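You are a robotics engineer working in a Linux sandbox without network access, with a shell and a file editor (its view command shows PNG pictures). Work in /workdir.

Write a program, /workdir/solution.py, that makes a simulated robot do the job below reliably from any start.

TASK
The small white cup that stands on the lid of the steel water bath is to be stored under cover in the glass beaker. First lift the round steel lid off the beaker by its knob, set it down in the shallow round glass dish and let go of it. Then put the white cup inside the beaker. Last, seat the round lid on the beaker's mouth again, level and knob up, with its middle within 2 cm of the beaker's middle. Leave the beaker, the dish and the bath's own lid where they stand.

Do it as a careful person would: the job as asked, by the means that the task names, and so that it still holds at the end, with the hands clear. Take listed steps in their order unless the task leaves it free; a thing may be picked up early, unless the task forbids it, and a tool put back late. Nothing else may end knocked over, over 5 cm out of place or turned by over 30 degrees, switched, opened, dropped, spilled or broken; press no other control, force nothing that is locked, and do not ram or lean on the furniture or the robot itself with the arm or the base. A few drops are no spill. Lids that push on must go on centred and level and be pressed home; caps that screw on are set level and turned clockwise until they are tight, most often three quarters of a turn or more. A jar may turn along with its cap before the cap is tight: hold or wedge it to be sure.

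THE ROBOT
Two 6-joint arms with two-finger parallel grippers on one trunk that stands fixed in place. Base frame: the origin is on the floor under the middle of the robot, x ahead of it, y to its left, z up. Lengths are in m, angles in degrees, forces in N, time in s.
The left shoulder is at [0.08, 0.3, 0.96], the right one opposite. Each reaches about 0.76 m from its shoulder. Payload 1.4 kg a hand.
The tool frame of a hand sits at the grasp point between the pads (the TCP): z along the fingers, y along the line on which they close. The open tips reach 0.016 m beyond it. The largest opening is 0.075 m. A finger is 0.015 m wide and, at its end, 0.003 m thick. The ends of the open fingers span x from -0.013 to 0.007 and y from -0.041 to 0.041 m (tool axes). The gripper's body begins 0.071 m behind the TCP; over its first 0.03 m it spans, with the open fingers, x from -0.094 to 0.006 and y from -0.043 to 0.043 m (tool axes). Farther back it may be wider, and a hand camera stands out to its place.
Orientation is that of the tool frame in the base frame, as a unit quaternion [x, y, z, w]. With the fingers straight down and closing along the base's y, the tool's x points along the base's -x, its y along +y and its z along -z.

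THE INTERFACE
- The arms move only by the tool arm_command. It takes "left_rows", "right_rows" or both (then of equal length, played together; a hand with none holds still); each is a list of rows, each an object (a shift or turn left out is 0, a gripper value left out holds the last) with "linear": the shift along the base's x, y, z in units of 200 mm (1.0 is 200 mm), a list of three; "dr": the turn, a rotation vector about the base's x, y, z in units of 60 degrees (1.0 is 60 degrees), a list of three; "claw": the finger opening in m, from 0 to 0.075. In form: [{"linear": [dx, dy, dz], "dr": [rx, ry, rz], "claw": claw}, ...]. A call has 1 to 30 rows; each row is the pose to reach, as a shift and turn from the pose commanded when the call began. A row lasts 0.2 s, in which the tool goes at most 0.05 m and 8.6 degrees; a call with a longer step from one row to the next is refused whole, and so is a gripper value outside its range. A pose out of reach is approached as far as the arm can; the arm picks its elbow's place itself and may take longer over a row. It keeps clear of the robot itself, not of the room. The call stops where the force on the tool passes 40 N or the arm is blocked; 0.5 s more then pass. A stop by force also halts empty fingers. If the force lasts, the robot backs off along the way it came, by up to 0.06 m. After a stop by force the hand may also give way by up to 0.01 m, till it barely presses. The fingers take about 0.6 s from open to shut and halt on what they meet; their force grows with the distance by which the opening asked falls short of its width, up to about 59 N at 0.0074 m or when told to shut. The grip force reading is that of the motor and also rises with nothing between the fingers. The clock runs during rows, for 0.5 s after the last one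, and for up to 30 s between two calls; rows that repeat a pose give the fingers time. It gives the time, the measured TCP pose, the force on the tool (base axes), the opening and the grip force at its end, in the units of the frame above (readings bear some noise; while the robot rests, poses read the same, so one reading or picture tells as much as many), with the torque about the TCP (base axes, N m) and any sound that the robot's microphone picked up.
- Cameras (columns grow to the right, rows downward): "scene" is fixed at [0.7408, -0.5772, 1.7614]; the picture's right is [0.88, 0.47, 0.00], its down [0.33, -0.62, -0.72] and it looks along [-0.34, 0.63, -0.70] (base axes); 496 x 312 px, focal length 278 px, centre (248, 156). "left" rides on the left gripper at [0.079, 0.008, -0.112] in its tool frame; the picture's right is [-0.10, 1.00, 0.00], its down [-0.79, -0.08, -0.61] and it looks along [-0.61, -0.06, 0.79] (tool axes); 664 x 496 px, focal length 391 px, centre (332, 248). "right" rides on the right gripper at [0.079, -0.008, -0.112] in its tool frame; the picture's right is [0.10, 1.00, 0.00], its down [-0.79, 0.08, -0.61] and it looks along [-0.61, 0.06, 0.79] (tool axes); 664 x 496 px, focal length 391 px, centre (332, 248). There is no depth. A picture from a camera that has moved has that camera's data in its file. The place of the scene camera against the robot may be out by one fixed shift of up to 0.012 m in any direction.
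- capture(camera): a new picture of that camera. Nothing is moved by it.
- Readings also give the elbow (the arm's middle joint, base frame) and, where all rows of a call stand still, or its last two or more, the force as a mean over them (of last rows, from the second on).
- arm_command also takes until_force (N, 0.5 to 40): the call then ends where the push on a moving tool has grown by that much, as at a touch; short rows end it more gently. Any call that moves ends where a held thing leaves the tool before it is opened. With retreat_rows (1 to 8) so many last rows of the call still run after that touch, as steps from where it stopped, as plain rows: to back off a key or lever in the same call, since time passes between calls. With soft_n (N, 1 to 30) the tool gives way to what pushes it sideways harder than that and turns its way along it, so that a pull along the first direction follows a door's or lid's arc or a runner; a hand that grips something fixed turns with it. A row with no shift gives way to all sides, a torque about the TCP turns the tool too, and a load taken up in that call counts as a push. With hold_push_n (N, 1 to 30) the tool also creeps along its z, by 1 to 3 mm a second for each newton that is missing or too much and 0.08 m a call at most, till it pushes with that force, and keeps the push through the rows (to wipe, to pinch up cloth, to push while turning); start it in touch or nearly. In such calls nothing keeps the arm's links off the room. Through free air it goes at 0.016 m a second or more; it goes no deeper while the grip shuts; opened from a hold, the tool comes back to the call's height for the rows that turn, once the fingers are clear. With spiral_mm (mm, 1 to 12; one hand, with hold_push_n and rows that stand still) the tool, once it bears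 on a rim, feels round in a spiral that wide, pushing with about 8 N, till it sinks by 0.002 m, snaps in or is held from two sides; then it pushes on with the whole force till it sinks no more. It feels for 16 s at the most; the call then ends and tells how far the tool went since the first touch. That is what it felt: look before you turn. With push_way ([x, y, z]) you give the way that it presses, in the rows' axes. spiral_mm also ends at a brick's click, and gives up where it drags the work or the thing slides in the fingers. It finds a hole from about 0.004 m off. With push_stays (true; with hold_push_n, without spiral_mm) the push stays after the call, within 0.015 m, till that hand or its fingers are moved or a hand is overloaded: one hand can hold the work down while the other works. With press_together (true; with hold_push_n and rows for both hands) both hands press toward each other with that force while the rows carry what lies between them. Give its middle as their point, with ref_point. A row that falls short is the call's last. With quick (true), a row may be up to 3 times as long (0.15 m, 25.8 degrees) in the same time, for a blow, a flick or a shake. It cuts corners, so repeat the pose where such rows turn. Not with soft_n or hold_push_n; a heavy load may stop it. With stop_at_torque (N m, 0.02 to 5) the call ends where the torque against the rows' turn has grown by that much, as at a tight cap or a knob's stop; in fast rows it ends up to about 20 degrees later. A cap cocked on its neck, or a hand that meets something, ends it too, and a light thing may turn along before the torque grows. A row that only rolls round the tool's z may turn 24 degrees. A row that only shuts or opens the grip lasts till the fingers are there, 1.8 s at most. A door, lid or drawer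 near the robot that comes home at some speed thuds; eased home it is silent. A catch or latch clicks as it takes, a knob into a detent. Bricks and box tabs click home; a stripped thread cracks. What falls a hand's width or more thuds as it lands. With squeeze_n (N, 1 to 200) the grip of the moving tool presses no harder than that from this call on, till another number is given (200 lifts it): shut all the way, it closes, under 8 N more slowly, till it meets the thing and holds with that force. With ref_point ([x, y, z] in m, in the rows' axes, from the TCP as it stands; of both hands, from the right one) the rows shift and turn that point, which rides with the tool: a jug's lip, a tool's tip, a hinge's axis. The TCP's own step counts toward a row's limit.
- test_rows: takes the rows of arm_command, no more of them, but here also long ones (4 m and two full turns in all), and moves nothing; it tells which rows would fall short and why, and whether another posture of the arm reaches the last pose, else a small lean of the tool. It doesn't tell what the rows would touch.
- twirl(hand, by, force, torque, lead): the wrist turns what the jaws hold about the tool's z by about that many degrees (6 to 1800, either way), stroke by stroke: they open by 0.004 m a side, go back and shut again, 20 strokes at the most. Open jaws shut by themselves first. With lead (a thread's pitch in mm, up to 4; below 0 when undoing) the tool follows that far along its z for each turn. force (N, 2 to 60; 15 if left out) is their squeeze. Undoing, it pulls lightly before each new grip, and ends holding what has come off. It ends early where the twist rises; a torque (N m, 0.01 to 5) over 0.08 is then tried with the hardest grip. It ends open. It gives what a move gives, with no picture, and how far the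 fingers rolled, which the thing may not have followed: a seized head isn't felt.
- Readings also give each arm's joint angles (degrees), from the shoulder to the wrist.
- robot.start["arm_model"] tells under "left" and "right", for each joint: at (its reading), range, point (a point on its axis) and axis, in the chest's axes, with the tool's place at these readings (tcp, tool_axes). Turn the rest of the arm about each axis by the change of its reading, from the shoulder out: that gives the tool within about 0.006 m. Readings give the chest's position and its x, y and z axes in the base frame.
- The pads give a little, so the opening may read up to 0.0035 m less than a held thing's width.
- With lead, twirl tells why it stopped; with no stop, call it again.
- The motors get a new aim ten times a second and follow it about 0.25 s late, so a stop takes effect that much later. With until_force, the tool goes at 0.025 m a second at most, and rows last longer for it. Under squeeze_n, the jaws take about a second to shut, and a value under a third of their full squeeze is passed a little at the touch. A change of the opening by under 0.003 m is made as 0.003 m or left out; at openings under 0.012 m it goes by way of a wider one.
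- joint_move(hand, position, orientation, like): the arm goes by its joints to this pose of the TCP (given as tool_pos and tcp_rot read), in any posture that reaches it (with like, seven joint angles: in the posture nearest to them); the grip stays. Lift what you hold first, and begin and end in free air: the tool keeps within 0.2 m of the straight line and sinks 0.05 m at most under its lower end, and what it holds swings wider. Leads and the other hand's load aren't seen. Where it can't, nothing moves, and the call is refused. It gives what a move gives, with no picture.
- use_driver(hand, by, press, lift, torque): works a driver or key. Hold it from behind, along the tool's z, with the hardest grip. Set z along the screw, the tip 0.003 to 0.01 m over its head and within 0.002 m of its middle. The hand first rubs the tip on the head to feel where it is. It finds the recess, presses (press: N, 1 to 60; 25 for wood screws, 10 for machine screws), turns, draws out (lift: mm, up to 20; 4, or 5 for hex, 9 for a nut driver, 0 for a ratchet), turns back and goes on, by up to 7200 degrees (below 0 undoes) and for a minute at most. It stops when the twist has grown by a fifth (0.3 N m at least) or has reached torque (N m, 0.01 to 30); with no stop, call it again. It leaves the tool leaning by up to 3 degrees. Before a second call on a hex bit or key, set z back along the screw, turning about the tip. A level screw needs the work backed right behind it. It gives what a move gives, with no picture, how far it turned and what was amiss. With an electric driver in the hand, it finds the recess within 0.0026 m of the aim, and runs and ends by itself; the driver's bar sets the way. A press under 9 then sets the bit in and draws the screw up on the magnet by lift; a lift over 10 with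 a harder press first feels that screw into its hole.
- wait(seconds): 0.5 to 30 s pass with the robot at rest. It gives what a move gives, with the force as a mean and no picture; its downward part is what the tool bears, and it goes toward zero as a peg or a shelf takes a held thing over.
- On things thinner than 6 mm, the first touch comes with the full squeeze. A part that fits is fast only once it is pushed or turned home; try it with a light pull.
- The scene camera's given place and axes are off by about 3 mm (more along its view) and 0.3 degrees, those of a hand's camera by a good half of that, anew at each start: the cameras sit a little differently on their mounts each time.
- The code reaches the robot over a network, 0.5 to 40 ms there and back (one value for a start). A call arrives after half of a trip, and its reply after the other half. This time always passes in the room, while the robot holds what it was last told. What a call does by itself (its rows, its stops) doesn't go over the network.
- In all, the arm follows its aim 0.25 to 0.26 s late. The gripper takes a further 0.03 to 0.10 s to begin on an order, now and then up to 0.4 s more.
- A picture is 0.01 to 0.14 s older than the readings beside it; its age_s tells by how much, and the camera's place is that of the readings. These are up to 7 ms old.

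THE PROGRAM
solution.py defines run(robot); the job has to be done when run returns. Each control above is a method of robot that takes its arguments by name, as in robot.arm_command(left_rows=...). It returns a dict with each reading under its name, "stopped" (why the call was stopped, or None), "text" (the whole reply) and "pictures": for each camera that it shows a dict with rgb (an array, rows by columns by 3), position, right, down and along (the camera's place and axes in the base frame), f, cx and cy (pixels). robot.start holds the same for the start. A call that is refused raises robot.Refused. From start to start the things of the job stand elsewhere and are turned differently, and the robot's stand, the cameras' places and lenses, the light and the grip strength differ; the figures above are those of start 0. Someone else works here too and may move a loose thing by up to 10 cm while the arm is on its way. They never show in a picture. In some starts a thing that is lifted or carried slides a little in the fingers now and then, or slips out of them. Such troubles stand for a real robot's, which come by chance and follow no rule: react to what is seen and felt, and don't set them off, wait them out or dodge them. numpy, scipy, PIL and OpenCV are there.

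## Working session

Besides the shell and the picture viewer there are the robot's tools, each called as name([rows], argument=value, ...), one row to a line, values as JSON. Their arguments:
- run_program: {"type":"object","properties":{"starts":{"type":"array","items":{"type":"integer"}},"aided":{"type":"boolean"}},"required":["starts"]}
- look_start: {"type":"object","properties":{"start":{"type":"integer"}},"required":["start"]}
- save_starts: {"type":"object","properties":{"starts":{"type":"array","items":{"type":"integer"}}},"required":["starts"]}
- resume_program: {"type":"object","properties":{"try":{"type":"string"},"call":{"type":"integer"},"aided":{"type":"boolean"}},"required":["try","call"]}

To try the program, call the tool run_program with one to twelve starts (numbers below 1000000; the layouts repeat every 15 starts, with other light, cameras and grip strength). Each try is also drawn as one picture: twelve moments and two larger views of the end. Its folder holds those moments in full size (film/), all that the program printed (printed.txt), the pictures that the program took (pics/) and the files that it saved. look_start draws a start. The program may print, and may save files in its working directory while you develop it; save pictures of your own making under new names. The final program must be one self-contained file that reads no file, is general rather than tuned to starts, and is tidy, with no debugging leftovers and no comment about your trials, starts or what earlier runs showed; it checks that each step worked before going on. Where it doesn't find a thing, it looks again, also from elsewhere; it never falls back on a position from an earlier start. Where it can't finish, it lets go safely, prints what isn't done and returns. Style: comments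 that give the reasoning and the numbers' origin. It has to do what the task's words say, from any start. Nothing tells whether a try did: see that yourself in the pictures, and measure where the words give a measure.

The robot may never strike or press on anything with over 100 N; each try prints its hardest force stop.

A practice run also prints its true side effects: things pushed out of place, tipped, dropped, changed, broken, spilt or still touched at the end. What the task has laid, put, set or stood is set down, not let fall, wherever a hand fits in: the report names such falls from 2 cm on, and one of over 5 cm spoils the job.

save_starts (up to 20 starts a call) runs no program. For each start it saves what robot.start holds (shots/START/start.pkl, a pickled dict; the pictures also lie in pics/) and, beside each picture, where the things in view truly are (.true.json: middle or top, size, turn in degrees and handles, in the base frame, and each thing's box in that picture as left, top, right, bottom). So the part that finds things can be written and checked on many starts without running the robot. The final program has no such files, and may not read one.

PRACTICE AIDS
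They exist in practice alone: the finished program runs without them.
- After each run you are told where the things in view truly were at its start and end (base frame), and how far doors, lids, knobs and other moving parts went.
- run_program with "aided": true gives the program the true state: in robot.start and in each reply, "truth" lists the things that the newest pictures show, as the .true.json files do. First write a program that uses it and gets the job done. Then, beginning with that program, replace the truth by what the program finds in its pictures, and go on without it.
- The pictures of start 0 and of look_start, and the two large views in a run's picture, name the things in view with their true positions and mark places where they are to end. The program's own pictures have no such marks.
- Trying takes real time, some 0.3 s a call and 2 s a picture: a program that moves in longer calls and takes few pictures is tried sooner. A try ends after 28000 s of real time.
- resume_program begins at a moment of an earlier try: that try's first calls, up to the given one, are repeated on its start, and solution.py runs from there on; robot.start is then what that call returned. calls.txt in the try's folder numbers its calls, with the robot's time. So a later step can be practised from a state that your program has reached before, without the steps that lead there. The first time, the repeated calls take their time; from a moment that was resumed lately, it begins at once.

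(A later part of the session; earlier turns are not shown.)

```bash
cd /workdir && sed -n 1,290p src/d_job.py
```

```text
# ------------------------------------------------------------------------------------------------- the job

# Each least score lies between what the thing gets in poor light and what clutter gets. A fallen lid lies flat on
# the bench, in or on the dish, or aslant on the dish's rim (0.2 = rim height over lid width). A fallen cup stands on
# its mouth or lies on its side, where its taper lifts its axis by 0.14.
COVERED = Guise(COVERED_BEAKER, BEAKER_RIM, 0.24, mark=KNOB)
UNCOVERED = Guise(BEAKER, BEAKER_RIM, 0.3)
EMPTY_DISH = Guise(DISH, DISH_RIM, 0.3, blur=1.8)
LOW_LID = Guise(LID, GLASS_FLOOR, 0.24, mark=KNOB)
OFF_CENTRE_LID = Guise(LID, BEAKER_RIM, 0.31, mark=KNOB)
FALLEN_LID = [LOW_LID, Guise(LID, DISH_RIM, 0.28, mark=KNOB)] + [
    Guise(LID, BENCH + 0.009, 0.3, unit(UP + 0.2 * heading(yaw)), mark=KNOB) for yaw in range(0, 360, 45)]
HIGH_CUP = Guise(CUP_FROM_SIDE, BATH_TOP, 0.27)
LOW_CUP = Guise(CUP_FROM_ABOVE, BENCH, 0.3)
FALLEN_CUP = [Guise(CUP_BASE_FIRST, BENCH + CUP_HEIGHT, 0.24, -UP)] + [
    Guise(outline, BENCH + 0.0118, 0.24, unit(heading(yaw) + 0.14 * UP))
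    for outline in (CUP_BASE_FIRST, CUP_MOUTH_FIRST) for yaw in range(0, 360, 15)]

TRAVEL = 1.055  # a height for empty hands, 3.5 cm over the knob of the covered beaker


class Thing:
    """A loose thing: where it is (None while that is not known) and in which guise."""

    def __init__(self, name, usual, fallen=()):
        self.name, self.usual, self.fallen, self.guise = name, usual, list(fallen), usual[0]
        self.place = self.last = None
        self.dead_ends = []

    def lose(self, near):
        self.place, self.last = None, near

    def doubt(self, why):
        """Gives up a place that has led nowhere, so that the next search does not end there again."""
        self.dead_ends.append(self.place)
        self.lose(self.place)
        raise Trouble(why % self.name)

    def spot(self, view):
        """Corrects the place by a close view and gives the change.

        Where the thing is expected, a score 0.05 lower will do. If it is not plainly there, the search covers the
        10 cm by which someone may have moved it. A change of over 25 mm calls for a new plan.
        """
        def tracked(guise, outline):
            place, score = view.track(guise._replace(outline=outline), self.place)
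            return score + 0.05 - guise.least, place, guise

        def alike(guises):
            return [guise for guise in guises
                    if guise.axis @ self.guise.axis > 0.8 and abs(guise.height - self.guise.height) < 0.02]

        fits = [tracked(self.guise, self.guise.outline)]
        if fits[0][0] < 0.1:
            fits += [tracked(guise, guise.outline) for guise in alike(self.usual)]
            fits += [tracked(guise, in_any_light(guise.outline)) for guise in alike(self.fallen)]
            place, score = view.search(self.guise, lambda places: apart(places, self.place) < 0.13)
            fits.append((score - self.guise.least, place, self.guise))
        margin, place, guise = max(fits, key=lambda found: found[0])
        if margin < 0:
            self.doubt("the %s is not where it was")
        moved, self.place, self.guise = np.linalg.norm(place - self.place), place, guise
        if moved > 0.025:
            raise Trouble("the %s has been moved" % self.name)
        return moved

    def seek(self, views, allowed):
        """Searches view after view till a find is plain; for a lost thing, within 15 cm of its last place first."""
        def anywhere(places):
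            return allowed(places) & np.all([apart(places, end) > 0.02 for end in self.dead_ends], 0)

        def nearby(places):
            return anywhere(places) & (apart(places, self.last) < 0.15)

        lost, best = self.last is not None, 0.0
        guises = self.usual + self.fallen if lost else self.usual
        for region, same_views in zip([nearby, anywhere] if lost else [anywhere], tee(views)):
            for view in same_views:
                for guise in guises:
                    place, score = view.search(guise, region)
                    if score - guise.least > best:
                        best, self.guise, self.place = score - guise.least, guise, place
                if best > 0.1:
                    break
            if best > 0:
                return
        self.dead_ends = []  # with nothing else found, they get another chance


class Job:
    def __init__(self, robot):
        self.left, self.right = Arm(robot, "left"), Arm(robot, "right")
        self.beaker, self.dish = Thing("beaker", [UNCOVERED]), Thing("dish", [EMPTY_DISH])
        self.lid, self.cup = Thing("lid", [COVERED, OFF_CENTRE_LID], FALLEN_LID), Thing("cup", [LOW_CUP], FALLEN_CUP)
        self.cup.guise = HIGH_CUP
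        self.edge = None  # the x of the bench's front edge
        self.handle = None  # the left foot of the handle on the bath's lid
        self.way_out = []  # the left hand's way back from over the bath
        self.berth = 0.002  # extra distance to keep from fixed things

    # Finding things

    def bench_shots(self, arm):
        """Pictures of the arm's half of the bench, far parts first, from places over or before its edge."""
        self.make_way_for(arm)
        for yaw, height, pitch in ((20, 1.18, 40), (-20, 1.18, 40), (-20, 1.11, 25), (20, 1.11, 25),
                                   (40, 1.07, 5), (0, 1.07, 5), (-40, 1.07, 5)):
            point = at_height(arm.pivots[0], height) + (0.3 if pitch > 5 else 0.26) * heading(yaw)
            arm.travel(point, Stance(yaw, pitch), TCP, TRAVEL)
            yield arm.shoot()

    def bath_shots(self):
        """Pictures across the left arm's half of the bench, with the camera 9 cm or more above the bath's top."""
        for *point, yaw in ((0.33, 0.26, 1.3, -15), (0.4, 0.33, 1.28, 5), (0.42, 0.2, 1.3, 0), (0.42, 0.42, 1.3, -10)):
            self.left.go(np.array(point), Stance(yaw, 60))
            yield self.left.shoot()

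    def survey_bench(self):
        # The hands begin below the bench's top and close before its edge, so they first rise straight up.
        for arm in (self.right, self.left):
            arm.go(np.array([0.285, arm.pivots[0, 1], 1.03]), Stance(0, 0))
        arm = self.right
        shots = [arm.shoot(), *islice(self.bench_shots(arm), 4)]
        arm.calibrate(shots)
        views = [arm.view(shot) for shot in shots]
        self.edge = views[0].bench_edge()
        self.dish.seek(views[::-1], self.on_bench)
        self.lid.seek(views[1:], self.on_bench)
        self.beaker.place = at_height(self.locate(self.lid), BEAKER_RIM)

    def survey_bath(self):
        """Finds the handle. Rods behind it can pass for it in one view, so views have to agree within 3 cm."""
        arm, more = self.left, self.bath_shots()
        shots = [arm.shoot()]
        self.park(arm)
        shots += [arm.shoot(), *islice(more, 3)]
        arm.calibrate(shots)
        fits = []
        for shot in chain(shots[2:], more):
            # The region is the part of the bench, before the left shoulder, in which that arm reaches the bath's top.
            fits.append(arm.view(shot).fit_handle(BATH_LID, np.array([0.57, 0.3, BATH_TOP]), [0.1, 0.2, 0.012]))
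            feet, scores = map(np.array, zip(*fits))
            votes = max((cdist(feet, feet) < 0.03) * np.maximum(scores, 0), key=sum)
            if len(fits) > 2 and np.count_nonzero(votes) > 1 and votes.sum() > 0.15:
                self.handle = np.average(feet, 0, votes)
                return
        raise Trouble("the handle of the bath's lid is not found")

    def on_bench(self, places):
        """Which places are on the bench within the arms' range, and not inside the bath or the pump."""
        free = (places[:, 0] > self.edge) & (places[:, 0] < 0.75) & (np.abs(places[:, 1]) < 0.65)
        for box in (BATH_BOX, PUMP_BOX) if self.handle is not None else ():
            free &= box_gap(places, *(box + self.handle)) > -0.005
        return free

    def locate(self, thing):
        """The thing's place; if that is not known, the bench is searched for it."""
        if thing.place is None:
            arms = (self.right, self.left) if thing is self.cup else (self.right,)
            thing.seek((arm.view(shot) for arm in arms for shot in self.bench_shots(arm)), self.on_bench)
        if thing.place is None:
            raise Trouble("the %s is not found" % thing.name)
        return thing.place

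    # Keeping clear

    def park(self, arm):
        """Brings the hand before its shoulder, high up and behind the bench's edge."""
        point = np.array([0.27, arm.pivots[0, 1], 1.15])
        if np.linalg.norm(arm.pos - point) > 0.02:
            arm.travel(point, Stance(0, 45), TCP, TRAVEL)

    def make_way_for(self, arm):
        other = self.left if arm is self.right else self.right
        if other.pos[1] / other.pivots[0, 1] < 0.65:
            self.park(other)

    def withdraw(self):
        """Backs out from over the bath the way the hand came, and lifts the hands to the travelling height."""
        while self.way_out:
            self.left.go(*self.way_out[0], step=0.015)
            self.way_out.pop(0)
        for arm in (self.right, self.left):
            if arm.pos[2] < TRAVEL - 0.015:
                arm.go(at_height(arm.pos, TRAVEL) - 0.02 * heading(arm.stance.yaw) * (arm.pos[2] < 0.95), step=0.02)

    def bench_space(self, arm, aim):
        """The obstacles on the bench for a hand that is going to the thing aim."""
        balls = [BATH_CORNER + [*self.handle, 0]]
        if aim is not self.beaker and self.beaker.place is not None:
            balls += [ring(self.beaker.place - depth * UP, 0.032, 0.004) for depth in (0.004, 0.03, 0.06)]
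        if aim is self.cup and self.lid.place is not None:
            balls += [ring(self.lid.place + 0.008 * UP, 0.04, 0.004), [[*self.lid.place + 0.016 * UP, 0.011]]]
        bench = [[self.edge, -1, 0], [2, 1, BENCH - 0.002]]
        fixtures = [box + self.handle + [[-self.berth], [self.berth]] for box in (BATH_BOX, PUMP_BOX)]
        return Space(arm, fixtures + [bench], np.vstack(balls))

    def turn_clear(self, aim, point, stance, hold, width):
        """The right hand's stance, turned as little as need be for it to fit in, or None."""
        changes = grid(np.arange(-60, 61, 5), [0, 3, 6], [0])
        costs = np.abs(changes) @ [1e-4, 1e-3, 0]
        return self.bench_space(self.right, aim).choose(point, changes + stance, costs, hold, width)

    def approach(self, arm, thing, stance, hold, offset, hover, tolerance):
        """Brings the hold to hover over a point of the thing, looking and correcting till two looks agree."""
        self.make_way_for(arm)
        arm.travel(thing.place + offset + 0.045 * UP - 0.03 * heading(stance.yaw), stance, hold, TRAVEL)
        thing.spot(arm.look())
        for _ in range(3):
            arm.settle(thing.place + offset + hover * UP, stance, hold)
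            if thing.spot(arm.look()) < tolerance:
                break

    # The lid

    def take_lid(self, target):
        """Grips the knob in a stance that also reaches the target, so that the lid stays level on the way.

        At a pitch of 32 degrees the camera sees the knob between the fingers and stays clear of the brim. The knob is
        20 mm wide; 25 N keeps the lid from swinging on it.
        """
        arm, lid = self.right, self.lid
        places = [at_height(self.locate(thing), BEAKER_RIM + 0.025 + KNOB_HEIGHT) for thing in (target, lid)]
        knob, on_beaker = KNOB_HEIGHT * lid.guise.axis, lid.place[2] > BEAKER_RIM - 0.03
        stance = arm.reachable(places, Stance(arm.azimuth(lid.place) / 2, 32), PAD_HOLD)
        stance = self.turn_clear(self.beaker if on_beaker else lid, lid.place + knob, stance, PAD_HOLD, 0.05)
        if not stance:
            lid.doubt("the hand does not fit in to the %s")
        arm.release(0.05)
        self.approach(arm, lid, stance, PAD_HOLD, knob, 0.0, 0.003)
        if lid.guise is COVERED:
            self.beaker.place = lid.place
        arm.seize(lid, 25, 0.016, 0.023)
        arm.carry(lid.place + 0.025 * UP, step=0.01)

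    def move_lid(self, target, sink, guise):
        """Sets the lid down on the target, sink below its rim, lets go, and checks to half the 2 cm allowed."""
        arm, lid = self.right, self.lid
        if not arm.load:
            self.take_lid(target)
        stance = arm.load.stance._replace(yaw=arm.azimuth(self.locate(target)) / 2)
        arm.travel(target.place + 0.025 * UP, stance, arm.load.foot, BEAKER_RIM + 0.025)
        target.spot(arm.look_past_load(LID, KNOB_HEIGHT))
        stance = arm.levelled(stance)
        arm.settle(target.place + 0.008 * UP, stance, arm.load.foot)
        arm.carry(target.place - sink * UP, stance, step=0.004)
        lid.guise, lid.place = guise, target.place - sink * UP
        arm.release(0.04)
        arm.go(arm.pos + 0.04 * UP - 0.03 * heading(stance.yaw), step=0.015)
        view = arm.look()
        lid.spot(view)
        middle, axis, _ = view.fit_held(LID, lid.place, lid.guise.axis, 0.0)
        if apart(middle, target.place) > 0.01 or axis[2] < np.cos(np.radians(8)):
            raise Trouble("the lid does not sit level in the middle of the %s" % target.name)
        self.withdraw()

    # The cup on the bath

    def look_over_bath(self, point, stance, hold, doubt):
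        """A view with neither hold nor camera below the point, and how far the handle has seemed to move in it.

        The handle is measured anew in each view, so that it shares the cup's error.
        """
        arm = self.left
        stance = arm.reachable([point], stance, hold)
        arm.go(point + max(0, (attitude(stance) @ (hold - arm.eye))[2]) * UP, stance, hold)
        view = arm.look()
        foot, score = view.fit_handle(HANDLE, self.handle, doubt)
        if score < 0.08:
            raise Trouble("the handle of the bath's lid is not made out")
        self.handle, moved = foot, foot - self.handle
        return view, moved

    def find_cup_on_bath(self):
        """Searches the bath's lid from up to three sides, as a leg of the handle can hide the cup."""
        def on_lid(places):
            return (np.abs(places - self.handle - [0.01, -0.06, 0])[:, :2] < [0.105, 0.13]).all(1)

        if self.left.pos[2] < BATH_TOP:
            self.left.travel(np.array([0.33, 0.26, 1.26]), Stance(0, 60), TCP, TRAVEL)
        for offset, yaw in (([-0.085, -0.02, 0.055], 0), ([-0.09, 0.03, 0.055], -20), ([-0.12, -0.06, 0.055], 15)):
            view, _ = self.look_over_bath(self.handle + offset, Stance(yaw, 57), TIP_HOLD, [0.024, 0.016, 0.012])
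            place, score = view.search(HIGH_CUP._replace(height=self.handle[2]), on_lid)
            if score > HIGH_CUP.least:
                self.cup.place = at_height(place, self.handle[2])
                return True
        return False
```

```bash
cd /workdir && sed -n 290,560p src/d_job.py
```

```text
    def vantage(self, plan):
        """A place to look from, 8.5 cm before the cup and short of the bar, in nearly the planned posture."""
        _, pitch, roll = plan.stance
        for yaw in np.linspace(plan.stance.yaw, 0, 7):
            point = at_height(self.cup.place + plan.start - 0.085 * heading(yaw), self.handle[2] + 0.045)
            point[0] = min(point[0], self.handle[0] - 0.04)
            rot = attitude([yaw, min(pitch, 68 + roll / 10), roll])
            if self.left.reaches(point + 0.015 * UP - rot @ plan.hold, rot):
                break
        return point, Stance(yaw, min(pitch, 60 + roll / 5), roll)

    def aim_at_cup(self):
        """Plans, looks from the planned posture, which has the same pose error, and plans again till both agree."""
        arm, cup = self.left, self.cup
        plan = BathPlanner(arm, self.handle, cup.place, self.berth).plan()
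        for _ in range(3):
            yaw, _, roll = plan.stance
            view, moved = self.look_over_bath(*self.vantage(plan), plan.hold, [0.008] * 3)
            cup.place = expected = cup.place + moved
            cup.spot(view)
            # At this low angle only the cup's size tells its distance, so that is averaged with the earlier estimate.
            sight = unit((cup.place - view.origin) * [1, 1, 0])
            farther = np.clip(sight @ (expected - cup.place) / 2, -0.004, 0.004)
            cup.place = at_height(cup.place + farther * sight, self.handle[2])
            plan = BathPlanner(arm, self.handle, cup.place, self.berth).plan()
            if abs(plan.stance.yaw - yaw) < 20 and abs(plan.stance.roll - roll) < 40:
                break
        return plan

    def reach_for_cup(self):
        """One move at the cup on the bath: it is either fetched or pushed toward where it can be."""
        arm, cup = self.left, self.cup
        stance, width, hold, start, way, stroke, room = self.aim_at_cup()
        if room < -0.004:  # beyond the error of a look, so the hand would surely touch
            raise Trouble("the hand does not fit in to the cup")
        point = cup.place + start
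        arm.release(width)
        self.way_out = [(point + way + PORCH, stance, hold)]
        # Short steps show a touch before it can shift the bath's light lid. A held cup goes back 3 mm higher.
        for share in (1, 0.75, 0.5, 0.25, 0):
            arm.settle(point + share * way, stance, hold)
            self.way_out.insert(0, (point + share * way + 0.003 * UP * (stroke is None), stance, hold))
        if stroke is None:
            arm.seize(cup, 8, 0.024, 0.032)  # gently, as the thin cup gives; its collar is 30 mm wide
        else:
            arm.settle(point + stroke, stance, hold)
        self.withdraw()

    # The cup on the bench

    def free_spot(self):
        """A place that both hands reach, away from the glassware.

        It is only 5 cm from the edge, so that the camera of a hand that points forward can hang down past the bench.
        """
        spots = grid([self.edge + 0.05], np.arange(-0.02, 0.101, 0.01), [BENCH])
        room = [apart(spots, thing.place) for thing in (self.beaker, self.dish) if thing.place is not None]
        return spots[np.argmax(np.min(room + [np.full(len(spots), 0.15)], 0))]

    def resting_stances(self, arm):
        """The stances in which the hand has room at the free spot."""
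        spot = self.free_spot()
        stances = grid([np.clip(arm.azimuth(spot), -20, 20)], np.arange(10, 87, 2), [0])
        room = self.bench_space(arm, self.cup).room_from_above(spot + 0.013 * UP, stances, TIP_HOLD, 0.05)
        return stances[room > 0.008]

    def set_down(self, arm):
        """Sets the load down on the free spot, as nearly upright as the hand allows, and lets go."""
        thing, _, hold, axis, _ = arm.load
        spot, stances = self.free_spot(), self.resting_stances(arm)
        if len(stances) == 0:
            raise Trouble("there is no free place for the %s" % thing.name)
        upright = attitude(stances)[:, 2] @ axis
        stance, upright = Stance(*stances[np.argmax(upright)]), upright.max()
        # A cup that leans touches down with the edge of its base, or of its collar, before its middle does.
        lean = np.sqrt(max(1 - upright ** 2, 0))
        foot = spot + max(0.012 * lean, CUP_RADIUS * lean - CUP_HEIGHT * upright) * UP
        self.make_way_for(arm)
        if arm.pos[2] > BATH_TOP:
            arm.carry(np.minimum(arm.at(hold), [self.edge + 0.08, np.inf, np.inf]))
            arm.carry(foot + 0.12 * UP, stance)
        arm.travel(foot + 0.015 * UP, stance, hold, BENCH + 0.12)
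        arm.carry(foot - 0.002 * UP, stance, step=0.004)
        thing.guise, thing.place = LOW_CUP if thing is self.cup else LOW_LID, spot
        if upright < 0.7:  # let go at over 45 degrees, it may come to rest either way
            thing.lose(spot)
        arm.release(0.05)
        arm.go(arm.pos + 0.1 * UP - 0.03 * heading(stance.yaw), step=0.02)

    def righting_stance(self, arm, point):
        """Cost and stance of a level grip across the cup after which the hand can stand it most nearly upright."""
        axis = self.cup.guise.axis
        changes = grid(np.arange(-60, 61, 10), np.arange(0, 57, 8), np.arange(-105, 106, 15))
        stances = changes + [arm.azimuth(point), 0, 0]
        rots = attitude(stances)
        upright = (attitude(self.resting_stances(arm))[:, 2] @ (axis @ rots).T).max(0, initial=-1)
        askew = np.abs(rots[:, :, 1] @ axis)
        costs = np.abs(changes - [0, 24, 0]) @ [3e-5, 2e-5, 2e-5] + 0.02 * (1 - upright + askew)
        fit = (askew < 0.25) & (np.abs(rots[:, 2, 1]) < 0.25)
        stance = self.bench_space(arm, self.cup).choose(point, stances[fit], costs[fit], PAD_HOLD, 0.044)
        return (costs[(stances == stance).all(1)][0] if stance else np.inf), stance, arm

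    def shift_cup(self):
        """Picks up by its collar a cup that has fallen over or stands where it cannot be pinched."""
        cup = self.cup
        offset = 0.019 * cup.guise.axis
        offset[2] = max(offset[2], BENCH + 0.013 - cup.place[2])
        options = [self.righting_stance(arm, cup.place + offset) for arm in (self.right, self.left)]
        _, stance, arm = min(options, key=lambda option: option[0])
        if not stance:
            cup.doubt("no hand fits in to the %s")
        arm.release(0.044)
        self.approach(arm, cup, stance, PAD_HOLD, offset, 0.022, 0.003)
        arm.go(cup.place + offset + 0.005 * UP, stance, PAD_HOLD, step=0.005)
        arm.settle(cup.place + offset, stance, PAD_HOLD)
        arm.seize(cup, 8, 0.022, 0.032)
        arm.carry(cup.place + 0.1 * UP - 0.03 * heading(stance.yaw), step=0.015)

    def pinch_stance(self):
        """The stance for the pinch, or None. At a pitch of 19 degrees the fingers go deepest into the beaker."""
        arm, cup, beaker = self.right, self.cup, self.locate(self.beaker)
        if cup.guise is not LOW_CUP:
            return None
        pitch = arm.reachable([beaker - 0.025 * UP], Stance(arm.azimuth(beaker) / 2, 19), TIP_HOLD).pitch
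        return self.turn_clear(cup, cup.place + 0.014 * UP, Stance(10, pitch), TIP_HOLD, 0.04)

    def pinch_cup(self, stance):
        """Pinches the top 6.5 mm of the cup's left wall, with one finger inside.

        The cup then hangs beside the shut fingers. Asking for 3 mm, not for none, keeps the squeeze on the wall low.
        """
        arm, cup = self.right, self.cup
        offset = turn([0, 0, np.radians(stance.yaw)]) @ [-0.004, 0.0115, CUP_HEIGHT - 0.0065]
        arm.release(0.019)
        self.approach(arm, cup, stance, TIP_HOLD, offset, 0.016, 0.002)
        arm.go(cup.place + offset + 0.003 * UP, stance, TIP_HOLD, step=0.004)
        arm.settle(cup.place + offset, stance, TIP_HOLD)
        arm.seize(cup, 8, 0.0036, 0.012, shut=0.003)
        arm.carry(cup.place + 0.02 * UP, stance, step=0.008)

    def lowest_release(self, stance, opening):
        """The lowest place for the cup at which it and the opened fingers keep 4 mm from the glass.

        The hand is wider than the beaker's mouth, so the cup has to drop the last 3 to 4 cm.
        """
        rot, rim, load = attitude(stance), self.beaker.place, self.right.load
        collar = ring(rot @ load.axis * CUP_HEIGHT, CUP_RADIUS, 0)[:, :3]
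        outline = np.vstack([FINGER_ROOT[:1], FINGER, FINGER_ROOT[1:]]) + [0, opening / 2, 0]
        outline = np.linspace(outline[:-1], outline[1:], 30).reshape(-1, 3)
        fingers = (np.vstack([outline, outline * [1, -1, 1]]) - load.foot) @ rot.T
        for depth in np.arange(0.065, 0.045, -0.001):
            inside = np.vstack([collar, fingers[fingers[:, 2] < depth]])[:, :2]
            middle, radius = cv2.minEnclosingCircle(np.float32(1000 * inside))
            if radius / 1000 < BEAKER_BORE - 0.004:
                break
        return rim - [middle[0] / 1000, middle[1] / 1000, depth]

    def open_in_beaker(self, widths):
        """Opens by steps, and draws the fingers back in at once if they meet the glass."""
        arm = self.right
        for width in widths:
            arm.release(width)
            if arm.width < width - 0.002:
                arm.grip(max(arm.width - 0.008, 0))
                break

    def lower_cup(self):
        """Lets the cup go in the beaker. If a look shows it still on a finger, it goes back in and opens wider."""
        arm, beaker = self.right, self.beaker
        stance = arm.load.stance._replace(yaw=arm.azimuth(self.locate(beaker)) / 2)
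        arm.travel(at_height(beaker.place, BEAKER_RIM + 0.028), stance, arm.load.foot, BEAKER_RIM + 0.028)
        beaker.spot(arm.look_past_load(CUP_FROM_ABOVE, CUP_HEIGHT))
        opening, (cup, _, hold, axis, _) = max(arm.width + 0.005, 0.012), arm.load
        foot, rim = self.lowest_release(stance, opening), beaker.place[2]
        for steps in (1, 3, 5):
            arm.settle(at_height(foot, rim - 0.015), stance, hold)
            for above in (0.016, 0.005):
                arm.go(foot + above * UP, stance, hold, step=0.005)
            arm.settle(foot, stance, hold)
            cup.place = beaker.place - (BEAKER_RIM - GLASS_FLOOR) * UP
            self.open_in_beaker(opening + 0.004 * np.arange(steps))
            arm.go(foot + 0.03 * UP, stance, hold, step=0.006)
            arm.go(at_height(foot, rim + 0.005), stance, hold)
            view = arm.look()
            beaker.spot(view)
            if view.fit_held(CUP_FROM_ABOVE, arm.at(hold), arm.rot @ axis, CUP_HEIGHT)[2] < 0.3:
                return self.withdraw()
        cup.lose(beaker.place)
        raise Trouble("the cup clings to a finger")

    # The steps

    def stow_cup(self):
        """Does whatever comes next for the cup as it stands, so that it goes on rightly after any trouble."""
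        left, right, cup = self.left, self.right, self.cup
        for _ in range(20):
            if right.load and right.width < 0.015:
                self.lower_cup()
            elif right.load or left.load:
                self.set_down(right if right.load else left)
            elif cup.guise is HIGH_CUP and self.find_cup_on_bath():
                self.reach_for_cup()
            elif apart(self.find_cup_on_bench(), self.locate(self.beaker)) < BEAKER_BORE:
                return
            elif stance := self.pinch_stance():
                self.pinch_cup(stance)
            else:
                self.shift_cup()
        raise Trouble("the cup is still not in the beaker")

    def find_cup_on_bench(self):
        if self.cup.guise is HIGH_CUP:
            self.cup.lose(self.handle)
            self.park(self.left)
        return self.locate(self.cup)

    def uncover(self):
        self.move_lid(self.dish, DISH_RIM - GLASS_FLOOR, LOW_LID)

    def cover(self):
        self.move_lid(self.beaker, 0.0, COVERED)

    def let_go(self):
        """After a failure, sets down whatever is still held."""
        for arm in (self.left, self.right):
            if arm.load:
                self.set_down(arm)

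    def stand_clear(self):
        for arm in (self.left, self.right):
            self.park(arm)

    def attempt(self, step, tries):
        """Tries the step till it works. After each touch, the hands keep 4 mm farther from the fixed things."""
        for earlier in range(tries):
            try:
                if earlier:
                    self.withdraw()
                step()
                return True
            except Trouble as trouble:
                print("Trouble: %s." % trouble)
                if isinstance(trouble, Blocked):
                    self.berth += 0.004
        return False


def run(robot):
    job = Job(robot)
    steps = [(job.survey_bench, 2, "find the beaker"), (job.survey_bath, 2, "find the bath's lid"),
             (job.uncover, 8, "set the lid down in the dish"), (job.stow_cup, 12, "put the cup in the beaker"),
             (job.cover, 8, "seat the lid on the beaker")]
    while steps and job.attempt(*steps[0][:2]):
        steps.pop(0)
    for step in (job.withdraw, job.let_go, job.stand_clear):
        job.attempt(step, 3)
    print("Not done: %s." % "; ".join(what for _, _, what in steps) if steps else "Done: the cup is under cover.")
```

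```bash
cd /workdir && cat dev/lv.py; ls runs/042_start116; grep -v "^\s*$" runs/042_start116/printed.txt | head -40; grep -v "^\s*$" runs/042_start121/printed.txt | head -40
```

```text
"""lv.py run [from_clock [to_clock]] [-m] [-p]: text log; -p draws detections into dev/a.png, -f full views"""
import pickle,sys,numpy as np
np.set_printoptions(precision=1,suppress=True,linewidth=220,floatmode='fixed')
exec(open('/workdir/dev/core.py').read())
def label(im,t,row=0): cv2.putText(im,t,(3,14+15*row),0,0.45,(0,0,0),3); cv2.putText(im,t,(3,14+15*row),0,0.45,(0,255,255),1); return im
def sheet(ims,cols,f='/workdir/dev/a.png'):
    ims=list(ims)
    while len(ims)%cols: ims.append(ims[0]*0)
    cv2.imwrite(f,np.vstack([np.hstack(ims[i:i+cols]) for i in range(0,len(ims),cols)]))
def overlay(args,outl,place,axis=UP,S=260):
    v=View(*args); F=v.facing(place[None],axis)[0]; uv=v.project(place+outl[:,:3]@F); c=(uv.max(0)+uv.min(0))/2; half=(uv.max(0)-uv.min(0)).max()*0.75
    k=S/2/half; M=np.array([[-k,0,S/2+c[0]*k],[0,-k,S/2+c[1]*k]])
    o=cv2.warpAffine(np.ascontiguousarray(args[0]['rgb'][...,::-1]),M,(S,S),flags=cv2.INTER_CUBIC)
    for p in uv@M[:,:2].T+M[:,2]: cv2.circle(o,(int(p[0]*16),int(p[1]*16)),16,(0,0,255),-1,cv2.LINE_AA,4)
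    return o
NAME={'COVERED_BEAKER':('plug',0),'LID':('plug',0),'BEAKER':('lab beaker',1),'DISH':('petri dish',1),'CUP':('small white cup',0),'CUP_FROM_SIDE':('small white cup',0),'CUP_FROM_ABOVE':('small white cup',0),'CUP_BASE_FIRST':('small white cup',0),'CUP_MOUTH_FIRST':('small white cup',0)}
def true(tr,o):
    n,i=NAME.get(o,(None,0))
    if n not in tr: return None
    return np.r_[tr[n]['centre'][:2],tr[n]['foot_top_z'][i]]
def mm(v): return str(np.round(np.array(v)*1e3,1).tolist()).replace(' ','')
def load(run): return pickle.load(open(f'/workdir/runs/{run}/log.pkl','rb'))
if __name__=='__main__':
    A=[a for a in sys.argv[1:] if a[0]!='-']; O=[a for a in sys.argv[1:] if a[0]=='-']
    L=load(A[0]); t0=float(A[1]) if len(A)>1 else 0; t1=float(A[2]) if len(A)>2 else 1e9
    clock=0; ims=[]; full=[]; n=0
    for e in L:
        if e[0]=='call': clock=e[4].get('clock',clock); n=e[1]
        if not t0<=clock<=t1: continue
        if e[0]=='note': print(f'{clock:.0f}s #{n}',e[2])
        elif e[0]=='call' and e[2]!='capture':
            rows=e[3].get('left_rows') or e[3].get('right_rows'); h='left' if 'left_rows' in e[3] else 'right'
            if rows and 'claw' in rows[0] and '-q' not in O: print(f'{clock:.0f}s #{n} {h} claw',rows[0]['claw'],'->',e[4][h+'_width'],e[4][h+'_gripper_force'])
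            if e[4].get('stopped'): print(f'{clock:.0f}s #{n} STOP',e[4]['stopped'])
            snd=[l for l in e[4].get('text','').split('\n') if 'sound' in l.lower() or 'heard' in l.lower()]
            if snd: print(f'{clock:.0f}s #{n}',snd)
        elif e[0]=='move' and '-m' in O: print(f'{clock:.0f}s #{n} {e[1][0]} to',mm(e[2]),'err',mm(e[4]-e[2]),'p%.0f'%np.degrees(np.arccos(-e[3][2,2])),'w%.1f'%(e[7]*1e3),e[8].split('<')[-1])
        elif e[0]=='view' and '-f' in O:
            full.append(label(cv2.resize(np.ascontiguousarray(e[2][0]['rgb'][::-1,::-1,::-1]),None,fx=.6,fy=.6,interpolation=cv2.INTER_AREA),f'{clock:.0f}s #{n} '+e[4].split('<')[-1]))
        elif e[0]=='fit_handle':
            v=L[e[1]]; r=e[4]; t=true(v[3],'CUP'); c0=globals().get('c0',t)
            if '-q' not in O: print(f'{clock:.0f}s #{n} handle {r[1]:.2f} chg',mm(r[0]-e[3][0]),*(['err',mm(r[0]-c0-[-.024,-.035,0]),'true cup',mm(t-c0),v[3]['small white cup']['tilt']] if t is not None else []))
        elif e[0] in('search','track','fit_held'):
            v=L[e[1]]; r=e[4]; t=true(v[3],e[2])
            if e[2].endswith('_FIRST'):
                if r[1]<max(x[4][1] for x in L if x[0]==e[0] and x[1]==e[1] and x[2].endswith('_FIRST')): continue
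                if t is not None: t=np.array(v[3]['small white cup']['centre'])-.0105*e[6]
                print('   axis',np.round(e[6],2).tolist(),'tilt',v[3].get('small white cup',{}).get('tilt'),end=' ')
            if r[0] is None: print(f'{clock:.0f}s',e[0],e[2],'none'); continue
            x=''
            if e[0]=='fit_held': x=' tilt '+str(np.degrees(r[1][:2]).round(1))+' slid '+mm(r[0]-e[3][0])
            if e[0]=='track': x=' chg '+mm(r[0]-e[3][0])
            if '-q' not in O: print(f'{clock:.0f}s #{n} {e[0]} {e[2][:7]} {r[-1]:.2f}',('err '+mm(r[0]-t) if t is not None else 'at '+mm(r[0]))+x)
            if '-p' in O: ims.append(label(overlay(v[2],globals()[e[2]],r[0],r[1] if e[0]=='fit_held' else e[6] if len(e)>6 else UP),f'{clock:.0f}s {e[0]} {r[-1]:.2f}'))
    if ims: sheet(ims,6)
    if full: sheet(full,4,'/workdir/dev/b.png')
calls.txt
film
film.png
log.pkl
pics
printed.txt
solution.py
Trouble: the cup has been moved.
Trouble: the cup has been moved.
Trouble: no hand fits in to the cup.
Trouble: no hand fits in to the cup.
Trouble: the cup is not where it was.
Trouble: the cup is not found.
Trouble: the cup is not where it was.
Done: the cup is under cover.
Trouble: the cup has been moved.
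Trouble: no hand fits in to the cup.
Trouble: no hand fits in to the cup.
Trouble: no hand fits in to the cup.
Trouble: no hand fits in to the cup.
Trouble: the cup is not found.
Trouble: no hand fits in to the cup.
Done: the cup is under cover.
```

```bash
cd /workdir && cat dev/wrap.py; cat dev/jobs.py; cat dev/resume.py; cat dev/recov.py
```

```text
# ---- development wrapper ----
import pickle as _pk, traceback as _tb, sys as _sys, time as _time
_LOG=[]; _TRUTH={}; _CLOCK=[0]
def _note(*a): _LOG.append(('note',_CLOCK[0],' '.join(str(np.round(x,4).tolist()) if isinstance(x,(np.ndarray,float,np.floating)) else str(x) for x in a)))
class _Proxy:
    def __init__(s,r):
        s._r=r; s.start=r.start; s.Refused=r.Refused; s._n=0; s._t(r.start); _LOG.append(('start',r.start))
    def _t(s,rep):
        for t in rep.get('truth') or []: _TRUTH[t['name']]=t
    def __getattr__(s,k):
        f=getattr(s._r,k)
        def g(**kw):
            rep=f(**kw); s._n+=1; s._t(rep); _CLOCK[0]=rep.get('clock',_CLOCK[0])
            _LOG.append(('call',s._n,k,kw,{a:b for a,b in rep.items() if a!='pictures'})); return rep
        return g
def _caller(n=2):
    f=_sys._getframe(n); o=[]
    while f and len(o)<3:
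        if not f.f_code.co_name.startswith(('_','<')): o.append(f.f_code.co_name)
        f=f.f_back
    return '<'.join(o)
def _patch():
    v0=View.__init__
    def _init(s,*a):
        v0(s,*a); s.n=len(_LOG); _LOG.append(('view',s.n,a,dict(_TRUTH),_caller(),_CLOCK[0]))
    View.__init__=_init
    def _name(o): return [k for k,v in globals().items() if isinstance(v,np.ndarray) and v.shape==getattr(o,'outline',o).shape and np.array_equal(v[:,:3],getattr(o,'outline',o)[:,:3])][0]
    for nm in ('search','track','fit_held'):
        def mk(nm,f):
            def _g(s,o,*a,**k):
                r=f(s,o,*a,**k); _LOG.append((nm,s.n,_name(o),[x for x in a if not callable(x)],r,_caller(),getattr(o,'axis',UP))); return r
            return _g
        setattr(View,nm,mk(nm,getattr(View,nm)))
    h0=View.fit_handle
    def _fh(s,o,near,span):
        r=h0(s,o,near,span); _LOG.append(('fit_handle',s.n,'HANDLE',[near],r,_caller())); return r
    View.fit_handle=_fh
    m0=Arm.move
    def _move(s,pos,rot=None,*a,**k):
        R=s.rot if rot is None else rot
        try: m0(s,pos,rot,*a,**k)
        finally: _LOG.append(('move',s.side,np.array(pos),R,s.pos,s.rot,s.joints,s.width,_caller(),dict(_TRUTH)))
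    Arm.move=_move
    b0=View.bench_edge
    def _be(s):
        r=b0(s); _note('edge',r); return r
    View.bench_edge=_be
    c0=Arm.calibrate
    def _cal(s,shots):
        e=s.eye; c0(s,shots); _note('calib',s.side,np.degrees(s.offset[3:]).round(2),(s.eye-e)*1e3)
    Arm.calibrate=_cal
    a0=Job.aim_at_cup
    def _aim(s):
        r=a0(s); _note('plan',mm(s.cup.place-s.handle+[-.024,-.035,0]),[int(x) for x in r.stance],r.width,'start',mm(r.start),'way',mm(r.way),'stroke',r.stroke if r.stroke is None else mm(r.stroke),'room',mm(r.room)); return r
    Job.aim_at_cup=_aim
    ch0=Space.choose
    def _ch(s,*a):
        r=ch0(s,*a); _note('choose',s.arm.side,r and [int(x) for x in r],_caller().split('<')[1]); return r
    Space.choose=_ch
    def mm(v): return str(np.round(np.array(v)*1e3).astype(int).tolist()).replace(' ','')
    t0=Trouble.__init__
    def _ti(s,*a): Exception.__init__(s,*a); _note('TROUBLE',*a,_caller())
    Trouble.__init__=_ti
_run=run
def run(robot):
    _patch()
    try: _run(_Proxy(robot))
    finally: _pk.dump(_LOG,open('log.pkl','wb'))
import sys,glob,re; sys.path.insert(0,'/workdir/dev')
from lv import *
def job_of(L):
    class R0: start=L[0][1]
    J=Job(R0)
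    for a in (J.left,J.right):
        c=[e[2] for e in L if e[0]=='note' and 'calib '+a.side in e[2]][0]; off,eye=[np.array(eval(x)) for x in re.findall(r'\[.*?\]',c)]
        a.eye=a.eye+eye/1e3; a.offset=np.r_[0,0,0,np.radians(off)]; a.anchor=a.forward(a.home+a.offset)[0]-a.forward(a.home)[0]; a.joints=np.radians([0,10,70,50,90,0.])
    J.edge=float([e[2] for e in L if e[0]=='note' and e[2].startswith('edge')][0].split()[1])
    J.handle=[e[4][0] for e in L if e[0]=='fit_handle' and 'survey' not in e[5]][0]
    J.beaker.place=[e[4][0] for e in L if e[0]=='track' and e[2]=='COVERED_BEAKER'][0]
    J.dish.place=[e[4][0] for e in L if e[0]=='track' and e[2]=='DISH'][0]
    return J
def layouts():
    done={}
    for f in sorted(glob.glob('/workdir/runs/0[2-9][0-9]*/log.pkl'))[::-1]:
        k=int(f.split('/')[-2].split('start')[1])%15
        if k in done: continue
        try: done[k]=job_of(pickle.load(open(f,'rb')))
        except (IndexError,KeyError): pass
    return dict(sorted(done.items()))
if __name__=='__main__':
    fm=lambda s:s and '(%d,%d)'%(s.yaw,s.pitch)
    for k,J in layouts().items():
        a=J.right; o=[]
        for at,target,aim in ((J.beaker.place,J.dish,J.beaker),(at_height(J.dish.place,GLASS_FLOOR),J.beaker,J.lid)):
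            J.lid.place=at
            s=a.reachable([at_height(p,BEAKER_RIM+.047) for p in (at,target.place)],Stance(a.azimuth(at)/2,32),PAD_HOLD)
            t=J.turn_clear(aim,at+KNOB_HEIGHT*UP,s,PAD_HOLD,.05); o+=[fm(s),fm(t),'|']
        J.cup.place=J.free_spot(); J.cup.guise=LOW_CUP; p=J.pinch_stance(); r=J.resting_stances(J.left); r2=J.resting_stances(J.right)
        s=p._replace(yaw=a.azimuth(J.beaker.place)/2)
        room=J.bench_space(a,J.beaker).room_from_above(J.beaker.place-.035*UP,np.array([s]),TIP_HOLD,.02)
        print(k,*o,'spot',mm(J.cup.place[:2]),'pinch',fm(p),'rest L',r[[0,-1],1],'R',r2[[0,-1],1],'lower',fm(s),mm(room))
"""resume.py RUN CALL STATE: builds a solution.py that goes on from that call. STATE: python run on job J before the remaining steps"""
import sys,os; sys.path.insert(0,'/workdir/dev')
os.system('/workdir/build.sh')
from jobs import *
L=load(sys.argv[1]); J=job_of(L); n=int(sys.argv[2]); st=dict(L[0][1])
st={k:v for k,v in st.items() if k not in('text','truth')}
st['pictures']={s:{k:np.array(v).tolist() for k,v in st['pictures'][s].items() if k!='rgb'} for s in('left','right')}
h='''
_ST=%r
def _run(robot):
    class R0: start=_ST
    J=Job(R0)
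    for a,eye,off,anchor in zip((J.left,J.right),%r,%r,%r):
        a.robot=robot; a.eye,a.offset,a.anchor=map(np.array,(eye,off,anchor)); a.read(robot.start)
        y,p,r=Rotation.from_matrix(a.rot).as_euler('ZYZ',degrees=True); a.stance=Stance(y,180-p,r) if p<175 else Stance(0,0)
    J.edge=%r; J.handle=np.array(%r); J.beaker.place=np.array(%r); J.dish.place=np.array(%r)
    J.lid.place=at_height(J.dish.place,GLASS_FLOOR); J.lid.guise=LOW_LID
    %s
    for step in [(J.stow_cup,12),(J.cover,5)]:
        if not J.attempt(*step): print('NOT DONE'); break
    else: print('done')
    for step in (J.withdraw, J.let_go, J.stand_clear): J.attempt(step, 3)
'''%(st,*[[getattr(a,k).tolist() for a in (J.left,J.right)] for k in('eye','offset','anchor')],J.edge,J.handle.tolist(),J.beaker.place.tolist(),J.dish.place.tolist(),sys.argv[3])
open('/workdir/solution.py','a').write(h)
import sys,time; sys.path.insert(0,'/workdir/dev')
from jobs import *
import lv
def mv(s,pos,rot,step=0):
    J=s.job; n=8; shift,swing=pos-s.pos,turn_between(rot,s.rot); P=[];R=[]
    for k in np.arange(1,n+1)/n: P.append(s.pos+shift*k); R.append(turn(swing*k)@s.rot); s.joints=s.solve(P[-1],R[-1],s.joints)
    b,J.berth=J.berth,0; sp=J.bench_space(s,J.cup); J.berth=b
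    r=sp.room(np.array(P),np.array(R),s.width).min()
    if r<J.least[0]: J.least=(r,sys._getframe(2).f_code.co_name+'<'+sys._getframe(3).f_code.co_name)
    s.pos,s.rot=pos,rot
Arm.move=mv
def gr(s,w,**k): s.width=w if w>.003 else .027
Arm.grip=gr
Arm.look=lambda s:None
Thing.spot=lambda s,v:0.
def sim(J,place,axis):
    J.least=(1,''); J.berth=.002; J.lid.place=at_height(J.dish.place,GLASS_FLOOR); o=''
    for a in (J.left,J.right): a.job=J; a.load=None; a.width=.04; a.joints=a.solve(np.array([.27,a.pivots[0,1],1.15]),attitude(Stance(0,45)),np.radians([0,-30,90,70,90,0.])); a.pos,a.rot=a.pose(a.joints); a.stance=Stance(0,45)
    for k in range(5):
        c=J.cup
        if axis[2]>.7: c.guise=LOW_CUP; c.place=at_height(place,BENCH)
        elif axis[2]<-.75: c.guise=FALLEN_CUP[0]; c.place=at_height(place,BENCH+CUP_HEIGHT)
        else: ax=unit(unit(axis*[1,1,0])+.14*UP); c.guise=FALLEN_CUP[1]._replace(axis=ax); c.place=at_height(place-.01*ax,BENCH+.0118)
        try:
            if J.pinch_stance(): return True,o
            J.shift_cup(); a=J.left if J.left.load else J.right; ld=a.load; o+=' %s(%d,%d,%d)'%(a.side[0],*ld.stance)
            rel=[]; r0=a.release
            def release(w): rel.append((a.at(ld.foot),a.rot@ld.axis,a.stance)); r0(w)
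            a.release=release
            try: J.set_down(a)
            finally: del a.release
            f,axis,st=rel[0]; place=f+.01*axis; o+='>(%d,%d,%d) up%.2f'%(*st,axis[2])
        except Trouble as t: return False,o+' '+str(t)
    return False,o+' loop'
if __name__=='__main__':
    Js=layouts(); rng=np.random.default_rng(int(sys.argv[2])); ok=0; N=int(sys.argv[3]); ks=eval(sys.argv[1])
    for i in range(N):
        k=ks[i%len(ks)]; J=Js[k]
        while True:
            p=np.array([J.edge+rng.uniform(.01,.2),rng.uniform(-.25,.25),BENCH+.01])
            if box_gap(p,*(BATH_BOX+J.handle))>.016 and apart(p,J.beaker.place)>.055 and apart(p,J.dish.place)>.06: break
        u=rng.random(); yaw=rng.uniform(0,360); axis=-UP if u<.3 else UP if u<.45 else heading(yaw); t=time.time()
        r,o=sim(J,p,axis); ok+=r
        if not r or J.least[0]<0 or '-v' in sys.argv: print(k,'OK ' if r else 'BAD','edge+%.0f y%.0f bath%.0f bk%.0f'%((p[0]-J.edge)*1e3,p[1]*1e3,1e3*box_gap(p,*(BATH_BOX+J.handle)),1e3*apart(p,J.beaker.place)),'down' if u<.3 else 'up' if u<.45 else 'lie%d'%yaw,o,'room %.0f %s'%(J.least[0]*1e3,J.least[1]),'%.0fs'%(time.time()-t),flush=True)
    print(ok,'of',N)
```

```bash
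cd /workdir && python dev/lv.py 042_start116 | grep -v " search " | awk 'NR<=140' | cut -c1-170
```

```text
13s #13 calib right [2.0, -0.63, 1.81] [-1.0289, -1.6944, -1.2032]
13s #13 edge 0.312
26s #22 calib left [1.62, -0.62, 0.94] [1.3502, -1.3395, 0.2134]
26s #22 handle 0.12 chg [-30.6,-44.4,-4.4] err [-5.6,5.6,-4.4] true cup [0.0,0.0,0.0] 0
26s #22 handle 0.06 chg [-18.3,-48.2,-2.9] err [6.7,1.8,-2.9] true cup [0.0,0.0,0.0] 0
26s #22 handle 0.12 chg [-25.6,-46.1,-3.2] err [-0.6,3.9,-3.2] true cup [0.0,0.0,0.0] 0
26s #22 choose right [0, 32, 0] take_lid
39s #23 right claw 0.05 -> 0.05 0.0
41s #26 track COVERED 0.43 err [-0.3,-5.5,-0.3] chg [1.3,-1.1,-0.9]
44s #29 track COVERED 0.46 err [-1.3,-5.1,0.7] chg [-1.0,0.4,1.0]
47s #30 right claw 0.0 -> 0.0196 23.3
53s #35 fit_held LID 0.37 err [0.6,-5.3,1.2] tilt [-0.1 -0.4] slid [0.1,-1.0,1.2]
53s #35 track DISH 0.55 err [0.0,-5.4,-0.6] chg [0.3,2.3,1.5]
57s #38 right claw 0.04 -> 0.0403 0.0
59s #40 track LID 0.36 err [-0.0,-7.1,1.0] chg [-0.1,-1.6,2.6]
59s #40 fit_held LID 0.37 err [-0.1,-7.2,1.0] tilt [-0.0  0.3] slid [-0.0,-0.1,0.0]
62s #43 handle 0.18 chg [0.6,1.4,0.1] err [-0.6,5.6,-3.5] true cup [0.0,0.0,0.0] 0
65s #45 handle 0.26 chg [2.6,-3.5,-1.8] err [1.9,2.1,-5.3] true cup [0.0,0.0,0.0] 0
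65s #45 track CUP_FRO 0.41 err [4.5,-1.0,-4.4] chg [6.7,0.6,1.0]
65s #45 plan [0,-2,0] [-24, 84, 4] 0.037 start [6,-3,11] way [-46,20,80] stroke None room 10
68s #46 left claw 0.037 -> 0.037 0.1
80s #56 left claw 0.0 -> 0.0292 7.6
96s #67 left claw 0.05 -> 0.0496 0.0
98s #68 choose right [10, 19, 0] pinch_stance
100s #69 right claw 0.019 -> 0.0204 0.0
113s #77 track CUP_FRO -0.03 err [-43.0,44.0,-0.5] chg [2.0,12.0,-0.5]
113s #77 track CUP_FRO -0.03 err [-43.0,44.0,-0.5] chg [2.0,12.0,-0.5]
113s #77 TROUBLE the cup has been moved spot<approach<pinch_cup
116s #78 choose right None pinch_stance
116s #78 choose right [34, 56, 0] shift_cup
116s #78 choose left [-35, 56, 0] shift_cup
119s #79 right claw 0.044 -> 0.0444 0.1
125s #84 track CUP_FRO 0.03 err [-47.9,-2.2,5.1] chg [-24.1,-11.5,7.7]
125s #84 track CUP_FRO 0.03 err [-47.9,-2.2,5.1] chg [-24.1,-11.5,7.7]
125s #84 TROUBLE the cup has been moved spot<approach<shift_cup
127s #85 choose right None pinch_stance
127s #85 choose right None shift_cup
127s #85 choose left None shift_cup
127s #85 TROUBLE no hand fits in to the cup doubt<shift_cup<stow_cup
232s #120 choose right None shift_cup
232s #120 choose left None shift_cup
232s #120 TROUBLE no hand fits in to the cup doubt<shift_cup<stow_cup
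340s #156 choose right None shift_cup
340s #156 choose left [60, 0, -30] shift_cup
371s #157 left claw 0.044 -> 0.0459 0.1
   axis [0.0, 0.99, 0.14] tilt 0 379s #161 track CUP_MOU 0.19 err [-102.8,687.1,3.1] chg [7.3,8.5,0.5]
   axis [0.26, 0.96, 0.14] tilt 0 382s #163 track CUP_MOU 0.13 err [-102.0,688.7,-0.5] chg [-1.9,1.9,-3.6]
382s #163 TROUBLE the cup is not where it was doubt<spot<approach
455s #199 TROUBLE the cup is not found locate<find_cup_on_bench<stow_cup
550s #235 choose right None shift_cup
550s #235 choose left [60, 0, -30] shift_cup
552s #236 left claw 0.044 -> 0.0459 0.1
   axis [0.0, 0.99, 0.14] tilt 0 560s #240 track CUP_BAS 0.21 err [-102.1,682.9,0.6] chg [6.1,5.7,-2.1]
   axis [0.26, 0.96, 0.14] tilt 0 564s #243 track CUP_BAS 0.14 err [-102.5,678.7,0.4] chg [-3.1,-3.8,-0.1]
564s #243 TROUBLE the cup is not where it was doubt<spot<approach
637s #279 choose right None pinch_stance
637s #279 choose right [2, 56, 0] shift_cup
637s #279 choose left [5, 56, 0] shift_cup
668s #280 right claw 0.044 -> 0.0444 0.1
677s #285 track CUP_FRO 0.48 err [7.2,-2.9,-0.6] chg [6.0,-3.1,4.4]
680s #288 track CUP_FRO 0.45 err [3.7,-2.8,1.1] chg [-3.5,0.1,1.7]
682s #291 track CUP_FRO 0.34 err [1.8,-1.2,1.6] chg [-1.8,1.6,0.5]
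682s #291 track CUP_FRO 0.34 err [1.8,-1.2,1.6] chg [-1.8,1.6,0.5]
689s #296 right claw 0.0 -> 0.0289 7.2
699s #303 right claw 0.05 -> 0.05 0.0
701s #304 choose right [10, 19, 0] pinch_stance
704s #305 right claw 0.019 -> 0.0189 0.1
706s #307 track CUP_FRO 0.60 err [0.4,-4.1,-1.1] chg [-0.6,0.9,-1.1]
711s #312 track CUP_FRO 0.56 err [-0.3,-3.6,-0.0] chg [-0.7,0.6,1.0]
718s #318 right claw 0.003 -> 0.0056 7.8
724s #323 fit_held CUP_FRO 0.61 err [-3.7,-5.5,2.5] tilt [-0.0 -2.6] slid [-1.8,0.7,3.6]
724s #323 track BEAKER 0.64 err [-2.0,-3.5,1.1] chg [-0.7,-0.4,0.3]
733s #330 right claw 0.012 -> 0.0126 0.1
736s #333 track BEAKER 0.57 err [-3.5,-2.7,1.6] chg [-0.5,0.8,0.5]
736s #333 fit_held CUP_FRO -0.02 err [-15.0,-8.7,89.2] tilt [0.4 0.4] slid [-6.5,-1.1,-7.5]
738s #334 choose right [-8, 32, 0] take_lid
740s #335 right claw 0.05 -> 0.0503 0.1
746s #340 track LID 0.37 err [0.0,-5.5,0.5] chg [0.0,1.5,-0.4]
748s #342 track LID 0.34 err [0.3,-4.9,-0.1] chg [0.3,0.6,-0.6]
750s #343 right claw 0.0 -> 0.0196 22.8
755s #347 fit_held LID 0.45 err [-1.3,-3.5,0.7] tilt [-0.1  0.0] slid [0.5,-0.1,2.9]
755s #347 track BEAKER 0.64 err [-3.4,-3.1,2.7] chg [0.1,-0.4,1.0]
760s #351 right claw 0.04 -> 0.0403 0.1
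761s #353 track COVERED 0.40 err [1.6,-3.2,-0.5] chg [2.0,0.9,-3.1]
761s #353 fit_held LID 0.41 err [1.9,-3.0,-0.8] tilt [-1.0 -0.0] slid [0.3,0.1,-0.3]
```

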